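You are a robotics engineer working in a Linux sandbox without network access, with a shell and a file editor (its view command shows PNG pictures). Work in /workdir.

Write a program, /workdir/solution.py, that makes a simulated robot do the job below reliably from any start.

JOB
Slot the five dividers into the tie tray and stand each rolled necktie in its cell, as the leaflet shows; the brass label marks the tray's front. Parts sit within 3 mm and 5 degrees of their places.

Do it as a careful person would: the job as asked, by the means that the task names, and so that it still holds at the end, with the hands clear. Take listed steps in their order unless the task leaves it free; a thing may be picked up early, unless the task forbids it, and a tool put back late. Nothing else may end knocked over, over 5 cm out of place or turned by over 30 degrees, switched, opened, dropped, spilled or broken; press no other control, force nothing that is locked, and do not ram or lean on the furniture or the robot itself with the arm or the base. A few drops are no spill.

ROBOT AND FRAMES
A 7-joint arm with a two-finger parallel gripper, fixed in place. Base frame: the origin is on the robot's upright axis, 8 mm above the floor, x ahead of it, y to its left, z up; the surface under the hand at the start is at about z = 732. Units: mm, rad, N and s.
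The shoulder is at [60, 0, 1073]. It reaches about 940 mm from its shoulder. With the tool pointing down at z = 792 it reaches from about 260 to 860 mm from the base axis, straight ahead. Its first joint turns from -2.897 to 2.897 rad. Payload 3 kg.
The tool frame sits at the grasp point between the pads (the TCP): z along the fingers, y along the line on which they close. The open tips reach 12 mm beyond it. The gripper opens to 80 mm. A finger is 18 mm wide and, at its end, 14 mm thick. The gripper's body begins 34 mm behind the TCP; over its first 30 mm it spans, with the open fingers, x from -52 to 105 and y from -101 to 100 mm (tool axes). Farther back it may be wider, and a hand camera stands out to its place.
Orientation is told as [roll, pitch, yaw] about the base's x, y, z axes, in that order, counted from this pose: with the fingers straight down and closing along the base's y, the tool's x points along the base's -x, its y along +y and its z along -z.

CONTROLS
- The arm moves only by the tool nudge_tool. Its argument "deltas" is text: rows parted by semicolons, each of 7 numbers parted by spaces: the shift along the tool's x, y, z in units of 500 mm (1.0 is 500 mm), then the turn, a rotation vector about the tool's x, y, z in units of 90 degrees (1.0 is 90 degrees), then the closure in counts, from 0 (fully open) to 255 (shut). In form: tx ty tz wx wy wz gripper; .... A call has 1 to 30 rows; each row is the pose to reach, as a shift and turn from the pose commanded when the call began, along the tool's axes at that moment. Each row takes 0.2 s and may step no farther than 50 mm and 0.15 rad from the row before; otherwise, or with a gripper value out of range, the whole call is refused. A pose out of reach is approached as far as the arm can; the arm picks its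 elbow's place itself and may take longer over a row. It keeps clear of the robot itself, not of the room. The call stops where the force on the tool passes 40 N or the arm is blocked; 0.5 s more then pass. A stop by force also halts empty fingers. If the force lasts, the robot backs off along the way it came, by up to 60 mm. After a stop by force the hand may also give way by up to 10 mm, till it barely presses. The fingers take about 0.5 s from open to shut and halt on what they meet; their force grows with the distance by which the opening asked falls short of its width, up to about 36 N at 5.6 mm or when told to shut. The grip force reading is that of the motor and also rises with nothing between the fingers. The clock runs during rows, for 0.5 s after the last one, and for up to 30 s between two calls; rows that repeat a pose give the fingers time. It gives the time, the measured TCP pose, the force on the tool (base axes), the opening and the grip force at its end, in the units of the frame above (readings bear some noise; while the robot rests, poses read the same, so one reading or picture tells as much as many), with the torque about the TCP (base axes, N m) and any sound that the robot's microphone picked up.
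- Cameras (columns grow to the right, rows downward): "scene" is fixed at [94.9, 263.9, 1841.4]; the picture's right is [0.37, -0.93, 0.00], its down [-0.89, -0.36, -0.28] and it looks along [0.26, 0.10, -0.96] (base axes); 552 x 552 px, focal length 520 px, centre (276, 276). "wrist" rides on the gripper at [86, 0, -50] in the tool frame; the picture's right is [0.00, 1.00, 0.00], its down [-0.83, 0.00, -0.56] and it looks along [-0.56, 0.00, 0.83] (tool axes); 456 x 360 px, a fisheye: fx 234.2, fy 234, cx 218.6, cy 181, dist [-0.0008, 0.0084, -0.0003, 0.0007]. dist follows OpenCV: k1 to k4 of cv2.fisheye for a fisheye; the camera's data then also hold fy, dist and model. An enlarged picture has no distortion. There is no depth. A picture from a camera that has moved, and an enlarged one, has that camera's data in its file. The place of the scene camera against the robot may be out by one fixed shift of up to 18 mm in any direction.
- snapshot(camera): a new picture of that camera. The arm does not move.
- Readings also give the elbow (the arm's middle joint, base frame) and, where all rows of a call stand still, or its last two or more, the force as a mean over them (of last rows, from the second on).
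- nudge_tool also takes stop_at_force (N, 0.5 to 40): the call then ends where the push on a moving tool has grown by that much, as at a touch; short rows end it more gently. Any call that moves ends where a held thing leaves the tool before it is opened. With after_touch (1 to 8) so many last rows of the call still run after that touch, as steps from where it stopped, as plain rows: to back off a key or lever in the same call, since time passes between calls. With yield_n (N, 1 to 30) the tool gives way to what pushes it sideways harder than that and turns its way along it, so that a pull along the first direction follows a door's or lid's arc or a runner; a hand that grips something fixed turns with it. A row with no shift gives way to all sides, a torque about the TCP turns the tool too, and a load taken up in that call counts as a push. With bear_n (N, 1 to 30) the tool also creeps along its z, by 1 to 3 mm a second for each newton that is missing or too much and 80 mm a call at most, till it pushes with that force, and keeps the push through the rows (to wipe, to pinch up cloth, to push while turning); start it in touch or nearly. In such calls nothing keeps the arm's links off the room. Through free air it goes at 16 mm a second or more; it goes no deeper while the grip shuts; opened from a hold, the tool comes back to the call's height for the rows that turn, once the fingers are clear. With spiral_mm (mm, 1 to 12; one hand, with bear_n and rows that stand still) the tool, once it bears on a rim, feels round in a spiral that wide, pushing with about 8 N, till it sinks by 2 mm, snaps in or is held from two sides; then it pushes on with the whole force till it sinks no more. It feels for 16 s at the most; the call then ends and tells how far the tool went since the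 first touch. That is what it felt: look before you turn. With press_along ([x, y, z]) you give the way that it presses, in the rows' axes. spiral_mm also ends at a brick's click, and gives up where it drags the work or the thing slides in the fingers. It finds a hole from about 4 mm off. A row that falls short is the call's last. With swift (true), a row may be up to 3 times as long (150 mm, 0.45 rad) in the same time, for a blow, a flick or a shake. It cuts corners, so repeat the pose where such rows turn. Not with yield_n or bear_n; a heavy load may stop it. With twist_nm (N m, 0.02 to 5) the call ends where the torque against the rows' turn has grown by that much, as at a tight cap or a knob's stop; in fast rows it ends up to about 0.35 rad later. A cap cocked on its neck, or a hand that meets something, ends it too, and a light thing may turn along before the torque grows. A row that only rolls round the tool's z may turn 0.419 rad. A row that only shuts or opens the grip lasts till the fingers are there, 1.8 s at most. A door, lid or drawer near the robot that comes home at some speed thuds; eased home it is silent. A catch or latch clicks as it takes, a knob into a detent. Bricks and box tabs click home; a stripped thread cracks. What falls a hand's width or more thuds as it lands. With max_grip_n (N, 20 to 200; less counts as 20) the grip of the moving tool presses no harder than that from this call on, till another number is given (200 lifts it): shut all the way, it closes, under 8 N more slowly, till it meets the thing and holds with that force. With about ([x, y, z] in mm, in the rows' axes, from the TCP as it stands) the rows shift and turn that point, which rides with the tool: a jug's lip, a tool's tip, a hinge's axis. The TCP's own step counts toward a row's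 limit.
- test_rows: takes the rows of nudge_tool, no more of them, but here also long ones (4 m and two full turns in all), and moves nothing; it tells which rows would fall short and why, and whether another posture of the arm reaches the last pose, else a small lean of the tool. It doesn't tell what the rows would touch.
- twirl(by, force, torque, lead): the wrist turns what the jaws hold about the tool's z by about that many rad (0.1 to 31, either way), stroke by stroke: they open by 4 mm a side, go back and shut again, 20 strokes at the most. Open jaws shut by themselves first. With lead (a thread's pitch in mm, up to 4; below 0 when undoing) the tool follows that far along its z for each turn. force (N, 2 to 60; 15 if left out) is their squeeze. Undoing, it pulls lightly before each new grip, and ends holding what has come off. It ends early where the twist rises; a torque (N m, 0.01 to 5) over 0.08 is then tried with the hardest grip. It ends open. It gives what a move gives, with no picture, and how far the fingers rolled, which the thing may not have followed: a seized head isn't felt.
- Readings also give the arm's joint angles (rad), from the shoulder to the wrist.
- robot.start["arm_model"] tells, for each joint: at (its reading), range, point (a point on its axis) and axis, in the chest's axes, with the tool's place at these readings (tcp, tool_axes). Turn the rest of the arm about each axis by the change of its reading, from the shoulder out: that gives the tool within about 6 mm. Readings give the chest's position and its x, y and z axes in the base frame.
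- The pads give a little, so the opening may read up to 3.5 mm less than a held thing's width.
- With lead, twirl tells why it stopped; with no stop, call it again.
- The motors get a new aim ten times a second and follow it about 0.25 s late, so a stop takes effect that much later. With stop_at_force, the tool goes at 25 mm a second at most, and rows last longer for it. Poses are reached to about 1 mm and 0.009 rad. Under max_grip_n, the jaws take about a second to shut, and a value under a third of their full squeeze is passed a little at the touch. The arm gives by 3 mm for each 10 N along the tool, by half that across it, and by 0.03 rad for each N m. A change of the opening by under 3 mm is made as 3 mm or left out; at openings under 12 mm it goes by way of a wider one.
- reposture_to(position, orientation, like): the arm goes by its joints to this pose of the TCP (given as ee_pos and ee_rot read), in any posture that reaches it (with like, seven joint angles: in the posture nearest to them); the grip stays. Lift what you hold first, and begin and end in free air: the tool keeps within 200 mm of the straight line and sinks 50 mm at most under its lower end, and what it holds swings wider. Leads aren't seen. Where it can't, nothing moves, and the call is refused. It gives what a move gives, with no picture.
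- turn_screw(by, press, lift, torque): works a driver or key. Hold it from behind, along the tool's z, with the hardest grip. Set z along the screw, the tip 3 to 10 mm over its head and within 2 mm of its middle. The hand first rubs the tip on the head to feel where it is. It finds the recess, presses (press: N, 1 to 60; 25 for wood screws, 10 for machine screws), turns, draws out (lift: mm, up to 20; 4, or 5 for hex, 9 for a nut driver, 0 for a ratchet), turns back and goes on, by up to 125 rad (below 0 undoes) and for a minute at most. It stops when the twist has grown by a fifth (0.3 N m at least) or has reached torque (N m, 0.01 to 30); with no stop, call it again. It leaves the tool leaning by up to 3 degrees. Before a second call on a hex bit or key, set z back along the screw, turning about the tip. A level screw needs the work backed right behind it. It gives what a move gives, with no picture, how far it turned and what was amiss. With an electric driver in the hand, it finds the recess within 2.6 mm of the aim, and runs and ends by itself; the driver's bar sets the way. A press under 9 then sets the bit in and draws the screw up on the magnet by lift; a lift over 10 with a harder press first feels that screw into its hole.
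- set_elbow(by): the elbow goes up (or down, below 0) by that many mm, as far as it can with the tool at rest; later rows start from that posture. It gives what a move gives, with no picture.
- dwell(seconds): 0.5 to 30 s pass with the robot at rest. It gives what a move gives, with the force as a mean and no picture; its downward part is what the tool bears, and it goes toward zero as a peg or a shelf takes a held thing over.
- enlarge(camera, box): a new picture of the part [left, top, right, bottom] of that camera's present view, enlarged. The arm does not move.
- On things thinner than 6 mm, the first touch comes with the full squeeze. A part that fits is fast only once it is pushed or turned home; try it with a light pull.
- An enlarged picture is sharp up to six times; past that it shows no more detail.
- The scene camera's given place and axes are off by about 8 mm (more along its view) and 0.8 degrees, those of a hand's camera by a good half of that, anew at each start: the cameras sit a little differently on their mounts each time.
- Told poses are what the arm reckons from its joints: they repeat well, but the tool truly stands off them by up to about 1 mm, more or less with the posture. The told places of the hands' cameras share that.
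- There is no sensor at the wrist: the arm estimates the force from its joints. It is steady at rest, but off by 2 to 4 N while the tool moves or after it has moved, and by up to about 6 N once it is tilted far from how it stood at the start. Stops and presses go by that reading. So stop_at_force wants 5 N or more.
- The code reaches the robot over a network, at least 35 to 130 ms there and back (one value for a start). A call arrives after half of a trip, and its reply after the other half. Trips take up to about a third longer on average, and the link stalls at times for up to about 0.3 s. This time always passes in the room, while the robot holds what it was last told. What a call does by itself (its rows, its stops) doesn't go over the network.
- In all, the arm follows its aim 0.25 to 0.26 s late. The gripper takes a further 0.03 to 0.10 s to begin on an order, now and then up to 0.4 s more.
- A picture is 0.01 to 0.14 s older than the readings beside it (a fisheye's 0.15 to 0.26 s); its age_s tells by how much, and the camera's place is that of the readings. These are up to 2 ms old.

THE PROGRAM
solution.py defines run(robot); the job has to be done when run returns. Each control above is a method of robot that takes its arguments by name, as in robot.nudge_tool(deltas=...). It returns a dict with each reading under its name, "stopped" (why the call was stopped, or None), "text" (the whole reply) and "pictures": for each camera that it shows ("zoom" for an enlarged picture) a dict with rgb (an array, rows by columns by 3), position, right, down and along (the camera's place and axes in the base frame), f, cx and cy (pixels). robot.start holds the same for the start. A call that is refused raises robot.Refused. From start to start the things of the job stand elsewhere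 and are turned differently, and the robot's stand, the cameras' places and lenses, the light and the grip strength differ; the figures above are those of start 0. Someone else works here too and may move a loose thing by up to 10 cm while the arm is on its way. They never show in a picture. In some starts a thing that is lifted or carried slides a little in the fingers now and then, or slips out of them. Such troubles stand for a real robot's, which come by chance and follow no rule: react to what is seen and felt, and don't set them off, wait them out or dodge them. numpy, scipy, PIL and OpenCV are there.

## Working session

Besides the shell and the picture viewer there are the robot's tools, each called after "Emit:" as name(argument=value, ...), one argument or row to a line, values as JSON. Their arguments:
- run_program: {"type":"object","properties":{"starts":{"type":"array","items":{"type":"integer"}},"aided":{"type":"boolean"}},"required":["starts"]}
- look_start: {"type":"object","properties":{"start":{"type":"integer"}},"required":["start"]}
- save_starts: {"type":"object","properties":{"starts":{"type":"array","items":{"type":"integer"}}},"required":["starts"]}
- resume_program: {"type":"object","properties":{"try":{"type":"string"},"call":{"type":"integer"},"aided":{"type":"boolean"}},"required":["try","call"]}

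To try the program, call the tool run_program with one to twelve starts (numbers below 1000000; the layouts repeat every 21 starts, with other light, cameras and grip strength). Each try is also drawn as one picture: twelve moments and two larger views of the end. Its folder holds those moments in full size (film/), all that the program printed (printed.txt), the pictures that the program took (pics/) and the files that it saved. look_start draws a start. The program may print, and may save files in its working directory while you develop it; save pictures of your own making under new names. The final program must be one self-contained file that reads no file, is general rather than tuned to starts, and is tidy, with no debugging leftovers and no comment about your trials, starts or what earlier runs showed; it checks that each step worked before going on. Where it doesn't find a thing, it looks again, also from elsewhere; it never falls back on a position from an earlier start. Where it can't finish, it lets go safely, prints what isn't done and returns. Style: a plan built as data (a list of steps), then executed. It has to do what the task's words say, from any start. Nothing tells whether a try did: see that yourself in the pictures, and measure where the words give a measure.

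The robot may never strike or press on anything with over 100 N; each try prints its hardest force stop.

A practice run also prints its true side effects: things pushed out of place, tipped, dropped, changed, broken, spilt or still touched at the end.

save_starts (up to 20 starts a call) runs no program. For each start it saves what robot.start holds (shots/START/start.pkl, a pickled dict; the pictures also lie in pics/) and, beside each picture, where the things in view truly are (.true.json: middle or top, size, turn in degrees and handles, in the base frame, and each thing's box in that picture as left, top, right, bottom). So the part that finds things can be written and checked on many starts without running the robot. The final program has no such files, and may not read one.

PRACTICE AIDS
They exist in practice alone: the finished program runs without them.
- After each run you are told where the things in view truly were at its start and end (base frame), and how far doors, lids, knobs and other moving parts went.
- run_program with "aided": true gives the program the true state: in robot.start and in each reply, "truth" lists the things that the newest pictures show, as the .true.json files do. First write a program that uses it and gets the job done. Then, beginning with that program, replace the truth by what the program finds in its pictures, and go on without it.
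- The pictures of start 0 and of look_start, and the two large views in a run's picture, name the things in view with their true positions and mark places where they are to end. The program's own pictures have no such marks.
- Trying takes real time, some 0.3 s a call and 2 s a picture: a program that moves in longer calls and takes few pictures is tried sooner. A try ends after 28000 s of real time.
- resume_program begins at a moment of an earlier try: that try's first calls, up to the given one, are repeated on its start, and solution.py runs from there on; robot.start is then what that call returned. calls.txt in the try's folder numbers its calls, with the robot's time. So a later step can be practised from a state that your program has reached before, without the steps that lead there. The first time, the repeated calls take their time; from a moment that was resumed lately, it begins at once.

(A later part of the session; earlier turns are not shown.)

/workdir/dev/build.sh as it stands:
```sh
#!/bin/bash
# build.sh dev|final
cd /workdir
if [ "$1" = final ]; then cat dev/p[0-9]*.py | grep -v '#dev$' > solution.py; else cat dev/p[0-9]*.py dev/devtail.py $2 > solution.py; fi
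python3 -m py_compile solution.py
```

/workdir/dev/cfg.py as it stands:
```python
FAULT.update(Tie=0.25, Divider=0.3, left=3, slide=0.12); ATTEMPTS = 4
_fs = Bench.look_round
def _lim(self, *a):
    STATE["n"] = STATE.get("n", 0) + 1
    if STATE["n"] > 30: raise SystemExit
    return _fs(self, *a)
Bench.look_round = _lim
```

```bash
cd /workdir && sed -e 's/FAULT.update(.*); ATTEMPTS = 4/FAULT.update(Tie=0.15, Divider=0.45, left=3, slide=0.08); ATTEMPTS = 4/' dev/cfg.py > tmp/cfg_div.py; dev/build.sh dev tmp/cfg_div.py; df -h /workdir | tail -1; du -sh runs
```

```text
/dev/vda        252G   15G   67G  19% /
14G	runs
```

Emit:
run_program(
  starts=[342,344,346,349,354,359],
  aided=true,
)

```text
start 342: the program ran to its end; ended at 1174 s after 885 calls; force stops 0; side effects: none; picture: runs/035_start342/film.png
truly, at the start (base frame, mm): tie tray middle [424.0, 373.0, 759.0], turned -52.0 degrees; long divider middle [212.0, 601.0, 762.0], turned -57.0 degrees; long divider middle [252.0, 627.0, 762.0], turned -57.0 degrees; short divider middle [91.0, 522.0, 762.0], turned -57.0 degrees; short divider middle [132.0, 548.0, 762.0], turned -57.0 degrees; short divider middle [172.0, 574.0, 762.0], turned -57.0 degrees; rolled necktie middle [764.0, 218.0, 770.0], turned -169.0 degrees; rolled necktie middle [316.0, 160.0, 770.0], turned 95.0 degrees; rolled necktie middle [667.0, 126.0, 770.0], turned -79.0 degrees; rolled necktie middle [408.0, 97.0, 770.0], turned 132.0 degrees; rolled necktie middle [545.0, -62.0, 770.0], turned -54.0 degrees; rolled necktie middle [737.0, 48.0, 770.0], turned 56.0 degrees; rolled necktie middle [486.0, 141.0, 770.0], turned -71.0 degrees; rolled necktie middle [634.0, 293.0, 770.0], turned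 45.0 degrees; rolled necktie middle [535.0, 49.0, 770.0], turned 124.0 degrees; rolled necktie middle [586.0, 228.0, 770.0], turned 174.0 degrees
truly, at the end (base frame, mm): tie tray middle [420.0, 366.0, 759.0], turned -52.0 degrees; long divider middle [448.0, 387.0, 762.0], turned 128.0 degrees; long divider middle [394.0, 345.0, 762.0], turned -52.0 degrees; short divider middle [463.0, 312.0, 762.0], turned -142.0 degrees; short divider middle [421.0, 366.0, 762.0], turned -142.0 degrees; short divider middle [379.0, 420.0, 762.0], turned -142.0 degrees; rolled necktie middle [412.0, 489.0, 776.0], turned -52.0 degrees; rolled necktie middle [455.0, 434.0, 776.0], turned -53.0 degrees; rolled necktie middle [496.0, 381.0, 776.0], turned -50.0 degrees; rolled necktie middle [538.0, 327.0, 776.0], turned -53.0 degrees; rolled necktie middle [360.0, 447.0, 776.0], turned -51.0 degrees; rolled necktie middle [402.0, 392.0, 776.0], turned -53.0 degrees; rolled necktie middle [442.0, 341.0, 776.0], turned -52.0 degrees; rolled necktie middle [485.0, 285.0, 776.0], turned -52.0 degrees; rolled necktie middle [304.0, 404.0, 776.0], turned -53.0 degrees; rolled necktie middle [347.0, 352.0, 776.0], turned -51.0 degrees
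slot in the back long divider: the back long divider has slipped out of the fingers
slot in the middle short divider: the middle short divider has slipped out of the fingers
slot in the right short divider: the right short divider has slipped out of the fingers
Done.
worst dividers [1.1 0.  0. ] ties [2.6 2.  0. ]

start 344: the program ran to its end; ended at 1235 s after 943 calls; force stops 0; side effects: none; picture: runs/035_start344/film.png
truly, at the start (base frame, mm): tie tray middle [602.0, 299.0, 760.0], turned -90.0 degrees; long divider middle [598.0, 642.0, 763.0], turned -82.0 degrees; long divider middle [646.0, 648.0, 763.0], turned -82.0 degrees; short divider middle [455.0, 623.0, 763.0], turned -82.0 degrees; short divider middle [503.0, 629.0, 763.0], turned -82.0 degrees; short divider middle [551.0, 636.0, 763.0], turned -82.0 degrees; rolled necktie middle [783.0, -135.0, 771.0], turned 87.0 degrees; rolled necktie middle [514.0, -39.0, 771.0], turned 131.0 degrees; rolled necktie middle [422.0, -71.0, 771.0], turned -132.0 degrees; rolled necktie middle [471.0, 112.0, 771.0], turned -172.0 degrees; rolled necktie middle [705.0, 0.0, 771.0], turned 169.0 degrees; rolled necktie middle [572.0, -191.0, 771.0], turned 111.0 degrees; rolled necktie middle [813.0, -20.0, 771.0], turned 51.0 degrees; rolled necktie middle [719.0, 84.0, 771.0], turned -56.0 degrees; rolled necktie middle [428.0, 194.0, 771.0], turned 59.0 degrees; rolled necktie middle [605.0, 81.0, 771.0], turned -106.0 degrees
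truly, at the end (base frame, mm): tie tray middle [599.0, 298.0, 760.0], turned -89.0 degrees; long divider middle [634.0, 298.0, 763.0], turned -89.0 degrees; long divider middle [566.0, 297.0, 763.0], turned -89.0 degrees; short divider middle [600.0, 230.0, 763.0], turned -179.0 degrees; short divider middle [600.0, 298.0, 763.0], turned 1.0 degrees; short divider middle [599.0, 366.0, 763.0], turned -179.0 degrees; rolled necktie middle [667.0, 402.0, 777.0], turned -88.0 degrees; rolled necktie middle [668.0, 334.0, 777.0], turned -88.0 degrees; rolled necktie middle [669.0, 265.0, 777.0], turned -87.0 degrees; rolled necktie middle [670.0, 197.0, 777.0], turned -88.0 degrees; rolled necktie middle [599.0, 400.0, 777.0], turned -89.0 degrees; rolled necktie middle [601.0, 332.0, 777.0], turned -88.0 degrees; rolled necktie middle [600.0, 264.0, 777.0], turned -89.0 degrees; rolled necktie middle [602.0, 196.0, 777.0], turned -89.0 degrees; rolled necktie middle [531.0, 398.0, 777.0], turned -90.0 degrees; rolled necktie middle [531.0, 331.0, 777.0], turned -92.0 degrees
slot in the front long divider: the front long divider has slipped out of the fingers
slot in the middle short divider: the middle short divider has slipped out of the fingers
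slot in the right short divider: the right short divider has slid in the fingers
stand the yellow tie in its cell: the yellow tie has slipped out of the fingers
Done.
worst dividers [1.2 0.  0. ] ties [1.6 3.  0. ]

start 346: the program ran to its end; ended at 1188 s after 951 calls; force stops 0; side effects: none; picture: runs/035_start346/film.png
truly, at the start (base frame, mm): tie tray middle [598.0, 191.0, 751.0], turned -95.0 degrees; long divider middle [703.0, 498.0, 754.0], turned -105.0 degrees; long divider middle [749.0, 485.0, 754.0], turned -105.0 degrees; short divider middle [563.0, 535.0, 754.0], turned -105.0 degrees; short divider middle [610.0, 522.0, 754.0], turned -105.0 degrees; short divider middle [656.0, 510.0, 754.0], turned -105.0 degrees; rolled necktie middle [738.0, -317.0, 762.0], turned 131.0 degrees; rolled necktie middle [461.0, -157.0, 762.0], turned -56.0 degrees; rolled necktie middle [764.0, -209.0, 762.0], turned -109.0 degrees; rolled necktie middle [397.0, 31.0, 762.0], turned -73.0 degrees; rolled necktie middle [645.0, -10.0, 762.0], turned -34.0 degrees; rolled necktie middle [599.0, -194.0, 762.0], turned -159.0 degrees; rolled necktie middle [781.0, -81.0, 762.0], turned -179.0 degrees; rolled necktie middle [530.0, -44.0, 762.0], turned -60.0 degrees; rolled necktie middle [516.0, -320.0, 762.0], turned -169.0 degrees; rolled necktie middle [761.0, 92.0, 762.0], turned 147.0 degrees
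truly, at the end (base frame, mm): tie tray middle [586.0, 183.0, 751.0], turned -96.0 degrees; long divider middle [621.0, 179.0, 754.0], turned 84.0 degrees; long divider middle [554.0, 187.0, 754.0], turned -96.0 degrees; short divider middle [581.0, 116.0, 754.0], turned 174.0 degrees; short divider middle [587.0, 183.0, 754.0], turned 174.0 degrees; short divider middle [594.0, 251.0, 754.0], turned 174.0 degrees; rolled necktie middle [666.0, 278.0, 768.0], turned -95.0 degrees; rolled necktie middle [659.0, 210.0, 768.0], turned -96.0 degrees; rolled necktie middle [652.0, 143.0, 768.0], turned -94.0 degrees; rolled necktie middle [645.0, 75.0, 768.0], turned -95.0 degrees; rolled necktie middle [598.0, 284.0, 768.0], turned -96.0 degrees; rolled necktie middle [592.0, 217.0, 768.0], turned -94.0 degrees; rolled necktie middle [584.0, 149.0, 768.0], turned -95.0 degrees; rolled necktie middle [578.0, 82.0, 768.0], turned -95.0 degrees; rolled necktie middle [531.0, 291.0, 768.0], turned -95.0 degrees; rolled necktie middle [523.0, 224.0, 768.0], turned -96.0 degrees
slot in the back long divider: the back long divider has slipped out of the fingers
slot in the middle short divider: the middle short divider has slid in the fingers
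slot in the right short divider: the right short divider has slipped out of the fingers
stand the orange tie in its cell: the orange tie has slipped out of the fingers
stand the white tie in its cell: the white tie has slipped out of the fingers
Done.
worst dividers [1.3 0.  0. ] ties [1.8 2.  0. ]

start 349: the program ran to its end; ended at 1030 s after 751 calls; force stops 0; side effects: none; picture: runs/035_start349/film.png
truly, at the start (base frame, mm): tie tray middle [487.0, 437.0, 762.0], turned -50.0 degrees; long divider middle [383.0, 750.0, 765.0], turned -62.0 degrees; long divider middle [426.0, 772.0, 765.0], turned -62.0 degrees; short divider middle [255.0, 683.0, 765.0], turned -62.0 degrees; short divider middle [298.0, 706.0, 765.0], turned -62.0 degrees; short divider middle [340.0, 728.0, 765.0], turned -62.0 degrees; rolled necktie middle [786.0, 123.0, 773.0], turned 64.0 degrees; rolled necktie middle [541.0, 235.0, 773.0], turned 22.0 degrees; rolled necktie middle [671.0, 266.0, 773.0], turned -157.0 degrees; rolled necktie middle [379.0, 301.0, 773.0], turned -49.0 degrees; rolled necktie middle [801.0, 1.0, 773.0], turned -87.0 degrees; rolled necktie middle [782.0, 353.0, 773.0], turned 124.0 degrees; rolled necktie middle [642.0, 173.0, 773.0], turned 129.0 degrees; rolled necktie middle [657.0, 502.0, 773.0], turned 115.0 degrees; rolled necktie middle [734.0, 189.0, 773.0], turned 96.0 degrees; rolled necktie middle [668.0, 80.0, 773.0], turned 92.0 degrees
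truly, at the end (base frame, mm): tie tray middle [486.0, 433.0, 762.0], turned -51.0 degrees; long divider middle [513.0, 455.0, 765.0], turned -51.0 degrees; long divider middle [461.0, 412.0, 765.0], turned -51.0 degrees; short divider middle [530.0, 381.0, 765.0], turned -141.0 degrees; short divider middle [487.0, 433.0, 765.0], turned -141.0 degrees; short divider middle [444.0, 486.0, 765.0], turned -141.0 degrees; rolled necktie middle [476.0, 556.0, 779.0], turned -51.0 degrees; rolled necktie middle [519.0, 503.0, 779.0], turned -51.0 degrees; rolled necktie middle [562.0, 451.0, 779.0], turned -50.0 degrees; rolled necktie middle [604.0, 396.0, 779.0], turned -50.0 degrees; rolled necktie middle [424.0, 514.0, 779.0], turned -51.0 degrees; rolled necktie middle [465.0, 460.0, 779.0], turned -51.0 degrees; rolled necktie middle [508.0, 407.0, 779.0], turned -50.0 degrees; rolled necktie middle [552.0, 354.0, 779.0], turned -51.0 degrees; rolled necktie middle [369.0, 468.0, 779.0], turned -51.0 degrees; rolled necktie middle [412.0, 417.0, 779.0], turned -51.0 degrees
slot in the middle short divider: the middle short divider has slipped out of the fingers
slot in the right short divider: the right short divider has slipped out of the fingers
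stand the yellow tie in its cell: the hand was stopped (INJECTED)
Done.
worst dividers [0.7 0.  0. ] ties [2.2 1.  0. ]

start 354: the program ran to its end; ended at 1434 s after 1075 calls; force stops 0; side effects: none; picture: runs/035_start354/film.png
truly, at the start (base frame, mm): tie tray middle [468.0, 471.0, 760.0], turned -52.0 degrees; long divider middle [313.0, 768.0, 763.0], turned -32.0 degrees; long divider middle [339.0, 808.0, 763.0], turned -32.0 degrees; short divider middle [236.0, 646.0, 763.0], turned -32.0 degrees; short divider middle [262.0, 687.0, 763.0], turned -32.0 degrees; short divider middle [287.0, 727.0, 763.0], turned -32.0 degrees; rolled necktie middle [690.0, 238.0, 771.0], turned -49.0 degrees; rolled necktie middle [696.0, 8.0, 771.0], turned 61.0 degrees; rolled necktie middle [852.0, 336.0, 771.0], turned -17.0 degrees; rolled necktie middle [521.0, 150.0, 771.0], turned -118.0 degrees; rolled necktie middle [631.0, 160.0, 771.0], turned -29.0 degrees; rolled necktie middle [894.0, 241.0, 771.0], turned 138.0 degrees; rolled necktie middle [593.0, 79.0, 771.0], turned 99.0 degrees; rolled necktie middle [640.0, 522.0, 771.0], turned -74.0 degrees; rolled necktie middle [362.0, 278.0, 771.0], turned -86.0 degrees; rolled necktie middle [620.0, 313.0, 771.0], turned -143.0 degrees
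truly, at the end (base frame, mm): tie tray middle [465.0, 462.0, 760.0], turned -51.0 degrees; long divider middle [493.0, 484.0, 763.0], turned -51.0 degrees; long divider middle [440.0, 442.0, 763.0], turned -51.0 degrees; short divider middle [509.0, 410.0, 763.0], turned -141.0 degrees; short divider middle [466.0, 463.0, 763.0], turned -141.0 degrees; short divider middle [423.0, 516.0, 763.0], turned -141.0 degrees; rolled necktie middle [708.0, 364.0, 766.0], turned 62.0 degrees; rolled necktie middle [696.0, 8.0, 771.0], turned 61.0 degrees; rolled necktie middle [852.0, 336.0, 771.0], turned -17.0 degrees; rolled necktie middle [521.0, 150.0, 771.0], turned -118.0 degrees; rolled necktie middle [631.0, 160.0, 771.0], turned -29.0 degrees; rolled necktie middle [894.0, 241.0, 771.0], turned 138.0 degrees; rolled necktie middle [593.0, 79.0, 771.0], turned 99.0 degrees; rolled necktie middle [640.0, 522.0, 771.0], turned -74.0 degrees; rolled necktie middle [362.0, 278.0, 771.0], turned -86.0 degrees; rolled necktie middle [620.0, 313.0, 771.0], turned -143.0 degrees
slot in the back long divider: the back long divider has slipped out of the fingers
slot in the middle short divider: the middle short divider has slipped out of the fingers
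stand the red tie in its cell: the red tie has slipped out of the fingers
stand the red tie in its cell: the red tie did not come to stand in its cell
stand the red tie in its cell: the red tie did not come to stand in its cell
stand the red tie in its cell: the red tie did not come to stand in its cell
Not done: stand the red tie in its cell; stand the orange tie in its cell; stand the yellow tie in its cell; stand the green tie in its cell; stand the teal tie in its cell; stand the blue tie in its cell; stand the purple tie in its cell; stand the pink tie in its cell; stand the white tie in its cell; stand the grey tie in its cell; stand the brown tie in its cell; check the filled tray; take the hand away
worst dividers [1. 0. 0.] ties [239.3  92.    0. ]

start 359: the program ran to its end; ended at 1258 s after 949 calls; force stops 0; side effects: none; picture: runs/035_start359/film.png
truly, at the start (base frame, mm): tie tray middle [453.0, 469.0, 761.0], turned -45.0 degrees; long divider middle [221.0, 682.0, 764.0], turned -58.0 degrees; long divider middle [262.0, 708.0, 764.0], turned -58.0 degrees; short divider middle [100.0, 605.0, 764.0], turned -58.0 degrees; short divider middle [140.0, 631.0, 764.0], turned -58.0 degrees; short divider middle [181.0, 657.0, 764.0], turned -58.0 degrees; rolled necktie middle [634.0, 358.0, 772.0], turned 41.0 degrees; rolled necktie middle [602.0, 99.0, 772.0], turned -151.0 degrees; rolled necktie middle [845.0, 192.0, 772.0], turned -11.0 degrees; rolled necktie middle [370.0, 313.0, 772.0], turned 66.0 degrees; rolled necktie middle [718.0, 325.0, 772.0], turned -107.0 degrees; rolled necktie middle [786.0, 21.0, 772.0], turned -131.0 degrees; rolled necktie middle [798.0, 370.0, 772.0], turned -133.0 degrees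; rolled necktie middle [614.0, 531.0, 772.0], turned 147.0 degrees; rolled necktie middle [523.0, 178.0, 772.0], turned 179.0 degrees; rolled necktie middle [680.0, 187.0, 772.0], turned 20.0 degrees
truly, at the end (base frame, mm): tie tray middle [428.0, 456.0, 761.0], turned -46.0 degrees; long divider middle [453.0, 481.0, 764.0], turned -46.0 degrees; long divider middle [404.0, 433.0, 764.0], turned -46.0 degrees; short divider middle [476.0, 408.0, 764.0], turned 44.0 degrees; short divider middle [428.0, 457.0, 764.0], turned -136.0 degrees; short divider middle [381.0, 506.0, 764.0], turned -136.0 degrees; rolled necktie middle [407.0, 578.0, 778.0], turned -47.0 degrees; rolled necktie middle [453.0, 530.0, 778.0], turned -44.0 degrees; rolled necktie middle [502.0, 480.0, 778.0], turned -46.0 degrees; rolled necktie middle [549.0, 432.0, 778.0], turned -45.0 degrees; rolled necktie middle [357.0, 530.0, 778.0], turned -44.0 degrees; rolled necktie middle [405.0, 481.0, 778.0], turned -44.0 degrees; rolled necktie middle [452.0, 434.0, 778.0], turned -45.0 degrees; rolled necktie middle [499.0, 385.0, 778.0], turned -46.0 degrees; rolled necktie middle [309.0, 484.0, 778.0], turned -45.0 degrees; rolled necktie middle [356.0, 434.0, 778.0], turned -46.0 degrees
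slot in the back long divider: the back long divider has slipped out of the fingers
slot in the left short divider: the left short divider has slipped out of the fingers
slot in the middle short divider: the middle short divider has slipped out of the fingers
stand the teal tie in its cell: the teal tie has slipped out of the fingers
Done.
worst dividers [0.8 0.  0. ] ties [1.9 2.  0. ]
```

```bash
cd /workdir; ls; ls runs | tail -20; wc -l dev/p*.py
```

```text
__pycache__
dev
pics
runs
shots
solution.py
start0
tmp
033_start337
033_start338
033_start339
033_start340
033_start341
033_start343
033_start345
033_start348
033_start350
033_start351
033_start353
034_start245
034_start350
034_start355
035_start342
035_start344
035_start346
035_start349
035_start354
035_start359
  123 dev/p1_geometry.py
   63 dev/p2_parts.py
  255 dev/p3_arm.py
  177 dev/p4_vision.py
  177 dev/p5_things.py
  142 dev/p5b_strays.py
  365 dev/p6_bench.py
  587 dev/p7_job.py
 1889 total
```

```bash
cd /workdir; ls runs/035_start354 | head -40; wc -l runs/035_start354/log.txt; cat tmp/lg.sh; cat runs/035_start354/printed.txt | tail -20
```

```text
calls.txt
data.pkl
film
film.png
log.txt
pics
printed.txt
solution.py
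state294.pkl
state452.pkl
state664.pkl
state70.pkl
state868.pkl
497 runs/035_start354/log.txt
#!/bin/bash
# lg.sh RUN from to
awk -v a=${2:-0} -v b=${3:-99999} '{n=substr($1,2)+0; if(n>=a&&n<=b) print}' /workdir/runs/$1/log.txt | grep -v -E "TINT|  tie |guess|no tie|sight tray|sight rack|elbow|notches|find |label|calib${4:+|$4}" | sed -E 's/ +/ /g' | cut -c1-170
slot in the back long divider: the back long divider has slipped out of the fingers
slot in the middle short divider: the middle short divider has slipped out of the fingers
stand the red tie in its cell: the red tie has slipped out of the fingers
stand the red tie in its cell: the red tie did not come to stand in its cell
stand the red tie in its cell: the red tie did not come to stand in its cell
stand the red tie in its cell: the red tie did not come to stand in its cell
Not done: stand the red tie in its cell; stand the orange tie in its cell; stand the yellow tie in its cell; stand the green tie in its cell; stand the teal tie in its cell; stand the blue tie in its cell; stand the purple tie in its cell; stand the pink tie in its cell; stand the white tie in its cell; stand the grey tie in its cell; stand the brown tie in its cell; check the filled tray; take the hand away
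worst dividers [1. 0. 0.] ties [239.3  92.    0. ]
```

```bash
cd /workdir; bash tmp/lg.sh 035_start354 440 9999 | head -220
```

```text
[441] style (0, 0, 12) 2
[446] held red tie 49.0 ERR[-1.4 0.5 -0.3] -1.0 tilt 0
[449] !! nudge_tool [611.1, 412.0, 866.9] [0.4, -1.6, 0.7] INJECTED 
[449] TROUBLE the red tie has slipped out of the fingers
[450] LOST red tie [611.1 412. 866.9]
[544] lump [675.08 379.97 764.74] 0.7
[544] lump [651.08 379.97 814.74] 0.32
[561] lump [678.28 381.57 764.74] 0.65
[561] lump [671.88 359.17 814.74] 0.22
[561] lump [646.28 407.17 804.74] 0.17
[561] spiral [0.57] 0.85 [692.3 405. 769.8 -94. -1.2 -55.9]
[561] stray red tie [692.3 405. 769.8 -94. -1.2 -55.9] ERR[-3. 1.4 3.3] 1.2 tilt 90
[561] style (-1.57, 8, 30) 1
[561] style (-1.57, 8, 30) 1
[565] style (-1.57, 8, 30) 1
[570] held red tie 47.9 ERR[-0.7 0.3 3.3] 0.4 tilt 90
[573] park -1.57 [ 0.51 741.57 773.6 -0. -0. 2.14] 6.74
[576] !! nudge_tool [705.5, 364.7, 777.8] [-0.9, -1.1, 2.0] stopped in row 15: the force on the tool changed by as much as was ask 
[578] style (1.57, 8, 30) 1
[578] style (1.57, 8, 30) 1
[582] style (1.57, 8, 30) 1
[587] held red tie 48.3 ERR[ 0.1 0.2 -0.3] 1.4 tilt 90
[590] park 1.57 [ 0.51 741.68 773.7 0. 0. -1. ] 6.99
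[595] style (1.57, 8, 30) 1
[595] style (1.57, 8, 30) 1
[599] style (1.57, 8, 30) 1
[604] held red tie 48.3 ERR[-0.8 0.2 -0.3] 1.0 tilt 90
[607] park 1.56 [ 0.51 741.56 773.6 -0.01 -0. -1. ] 6.68
[610] !! nudge_tool [706.0, 365.1, 773.7] [0.4, -0.6, 1.1] stopped in row 21: the force on the tool changed by as much as was ask 
[612] style (1.57, 8, 30) 1
[612] style (1.57, 8, 30) 1
[616] style (1.57, 8, 30) 1
[621] held red tie 47.9 ERR[-0.8 0.3 -0.3] -0.0 tilt 90
[624] park 1.57 [ 0.52 741.15 774. 0. 0. -1. ] 7.28
[627] !! nudge_tool [705.0, 365.6, 774.2] [-0.4, 0.5, 0.4] stopped in row 20: the force on the tool changed by as much as was ask 
[629] style (1.57, 8, 30) 1
[629] style (1.57, 8, 30) 1
[633] style (1.57, 8, 30) 1
[638] held red tie 47.9 ERR[-0.6 0.6 -0.3] -0.0 tilt 90
[641] park 1.57 [ 0.52 741.11 773.8 0. 0. -1. ] 7.09
[644] !! nudge_tool [705.1, 365.5, 773.9] [-0.1, -1.9, 0.9] stopped in row 21: the force on the tool changed by as much as was ask 
[646] style (1.57, 8, 30) 1
[646] style (1.57, 8, 30) 1
[650] style (1.57, 8, 30) 1
[655] held red tie 48.3 ERR[-1. 1.3 -0.3] 0.0 tilt 90
[658] park 1.57 [ 0.51 741.52 773.9 -0. -0. -1. ] 7.16
[661] !! nudge_tool [706.0, 364.8, 773.9] [0.5, -0.3, 1.1] stopped in row 20: the force on the tool changed by as much as was ask 
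[663] TROUBLE the red tie did not come to stand in its cell
[750] lump [705.14 365.12 764.74] 0.7
[750] lump [697.14 365.12 819.74] 0.31
[765] lump [706.74 361.92 764.74] 0.65
[765] lump [682.74 347.52 814.74] 0.24
[765] lump [737.14 339.52 804.74] 0.17
[765] spiral [0.64 0.56] 0.73 [679.6 378.6 765.5 -74.8 -56.3 39.7]
[765] stray red tie [679.6 378.6 765.5 -74.8 -56.3 39.7] ERR[ 0.3 -0.2 0.1] 0.8 tilt 90
[765] style (1.57, 8, 30) 1
[765] style (1.57, 8, 30) 1
[769] style (1.57, 8, 30) 1
[774] held red tie 47.9 ERR[0.3 0.8 0.1] 0.8 tilt 90
[777] park 1.57 [ 0.51 742.05 773.85 -0. -0. -1. ] 7.0
[780] !! nudge_tool [706.5, 364.7, 774.7] [0.9, -0.5, 1.4] stopped in row 19: the force on the tool changed by as much as was ask 
[782] style (1.57, 8, 30) 1
[782] style (1.57, 8, 30) 1
[786] style (1.57, 8, 30) 1
[791] held red tie 47.9 ERR[ 0.2 -0.1 -0.3] 0.3 tilt 90
[794] park 1.57 [ 0.51 742.14 773.8 0. 0. -1. ] 7.09
[797] !! nudge_tool [706.5, 365.1, 773.6] [-0.1, -1.4, 0.5] stopped in row 20: the force on the tool changed by as much as was ask 
[799] style (1.57, 8, 30) 1
[799] style (1.57, 8, 30) 1
[803] style (1.57, 8, 30) 1
[808] held red tie 47.9 ERR[-0.8 0.8 -0.3] 0.3 tilt 90
[811] park 1.57 [ 0.51 742.25 773.4 -0. -0. -1. ] 6.61
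[814] !! nudge_tool [707.1, 364.4, 773.7] [0.6, -1.2, 1.4] stopped in row 20: the force on the tool changed by as much as was ask 
[816] style (1.57, 8, 30) 1
[816] style (1.57, 8, 30) 1
[820] style (1.57, 8, 30) 1
[825] held red tie 48.3 ERR[-1.1 0.3 -0.3] 0.2 tilt 90
[828] park 1.57 [ 0.51 741.9 773.8 -0. -0. -1. ] 7.06
[831] !! nudge_tool [705.7, 365.5, 773.7] [0.2, -0.7, 0.4] stopped in row 20: the force on the tool changed by as much as was ask 
[833] style (1.57, 8, 30) 1
[833] style (1.57, 8, 30) 1
[837] style (1.57, 8, 30) 1
[842] held red tie 47.9 ERR[-0.7 1.1 -0.3] 0.2 tilt 90
[845] park 1.57 [ 0.51 741.72 774.1 -0. -0. -1. ] 7.36
[850] style (1.57, 8, 30) 1
[850] style (1.57, 8, 30) 1
[854] style (1.57, 8, 30) 1
[859] held red tie 47.9 ERR[-1.1 0.5 -0.3] 0.2 tilt 90
[862] park 1.57 [ 0.51 741.91 773.9 -0. -0. -1. ] 7.16
[865] !! nudge_tool [706.1, 364.6, 773.7] [0.5, -1.1, 0.4] stopped in row 21: the force on the tool changed by as much as was ask 
[867] TROUBLE the red tie did not come to stand in its cell
[954] lump [706.03 364.8 764.74] 0.69
[954] lump [698.03 364.8 819.74] 0.31
[969] lump [707.63 361.6 764.74] 0.65
[969] lump [686.83 350.4 814.74] 0.24
[969] lump [738.03 331.2 799.74] 0.16
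[969] spiral [0.64 0.56] 0.7 [680.7 378. 765.6 -75.2 -54.9 40.6]
[969] stray red tie [680.7 378. 765.6 -75.2 -54.9 40.6] ERR[ 0.3 0. -0.1] 0.3 tilt 90
[969] style (1.57, 8, 30) 1
[969] style (1.57, 8, 30) 1
[973] style (1.57, 8, 30) 1
[978] held red tie 47.9 ERR[ 0.1 -0.3 -0.1] 0.3 tilt 90
[981] park 1.57 [ 0.51 742.73 773.65 -0. -0. -1. ] 6.9
[986] style (1.57, 8, 30) 1
[986] style (1.57, 8, 30) 1
[990] style (1.57, 8, 30) 1
[995] held red tie 47.9 ERR[ 0.2 0.1 -0.3] 0.1 tilt 90
[998] park 1.57 [ 0.51 742.62 773.7 -0. -0. -1. ] 6.86
[1003] style (1.57, 8, 30) 1
[1003] style (1.57, 8, 30) 1
[1007] style (1.57, 8, 30) 1
[1012] held red tie 48.3 ERR[ 0.2 -0.2 -0.3] 0.1 tilt 90
[1015] park 1.57 [ 0.51 742.94 773.9 -0. -0. -1. ] 7.11
[1020] style (1.57, 8, 30) 1
[1020] style (1.57, 8, 30) 1
[1024] style (1.57, 8, 30) 1
[1029] held red tie 47.9 ERR[-0.5 0.4 -0.3] 0.1 tilt 90
[1032] park 1.58 [ 0.51 742.84 773.7 0. 0. -1. ] 7.08
[1035] !! nudge_tool [707.9, 364.7, 773.8] [0.5, -1.1, -0.5] stopped in row 21: the force on the tool changed by as much as was ask 
[1037] style (1.57, 8, 30) 1
[1037] style (1.57, 8, 30) 1
[1041] style (1.57, 8, 30) 1
[1046] held red tie 47.9 ERR[-0.7 0.8 -0.3] 0.1 tilt 90
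[1049] park 1.57 [ 0.51 742.69 773.4 -0. -0. -1. ] 6.56
[1052] !! nudge_tool [707.6, 363.9, 773.7] [0.3, -1.5, 0.1] stopped in row 21: the force on the tool changed by as much as was ask 
[1054] style (1.57, 8, 30) 1
[1054] style (1.57, 8, 30) 1
[1058] style (1.57, 8, 30) 1
[1063] held red tie 47.9 ERR[-0.8 0.2 -0.3] 0.1 tilt 90
[1066] park 1.57 [ 0.51 742.3 773.9 -0. -0. -1. ] 7.05
[1069] !! nudge_tool [706.7, 364.5, 774.1] [0.7, -0.4, 1.7] stopped in row 20: the force on the tool changed by as much as was ask 
[1071] TROUBLE the red tie did not come to stand in its cell
```

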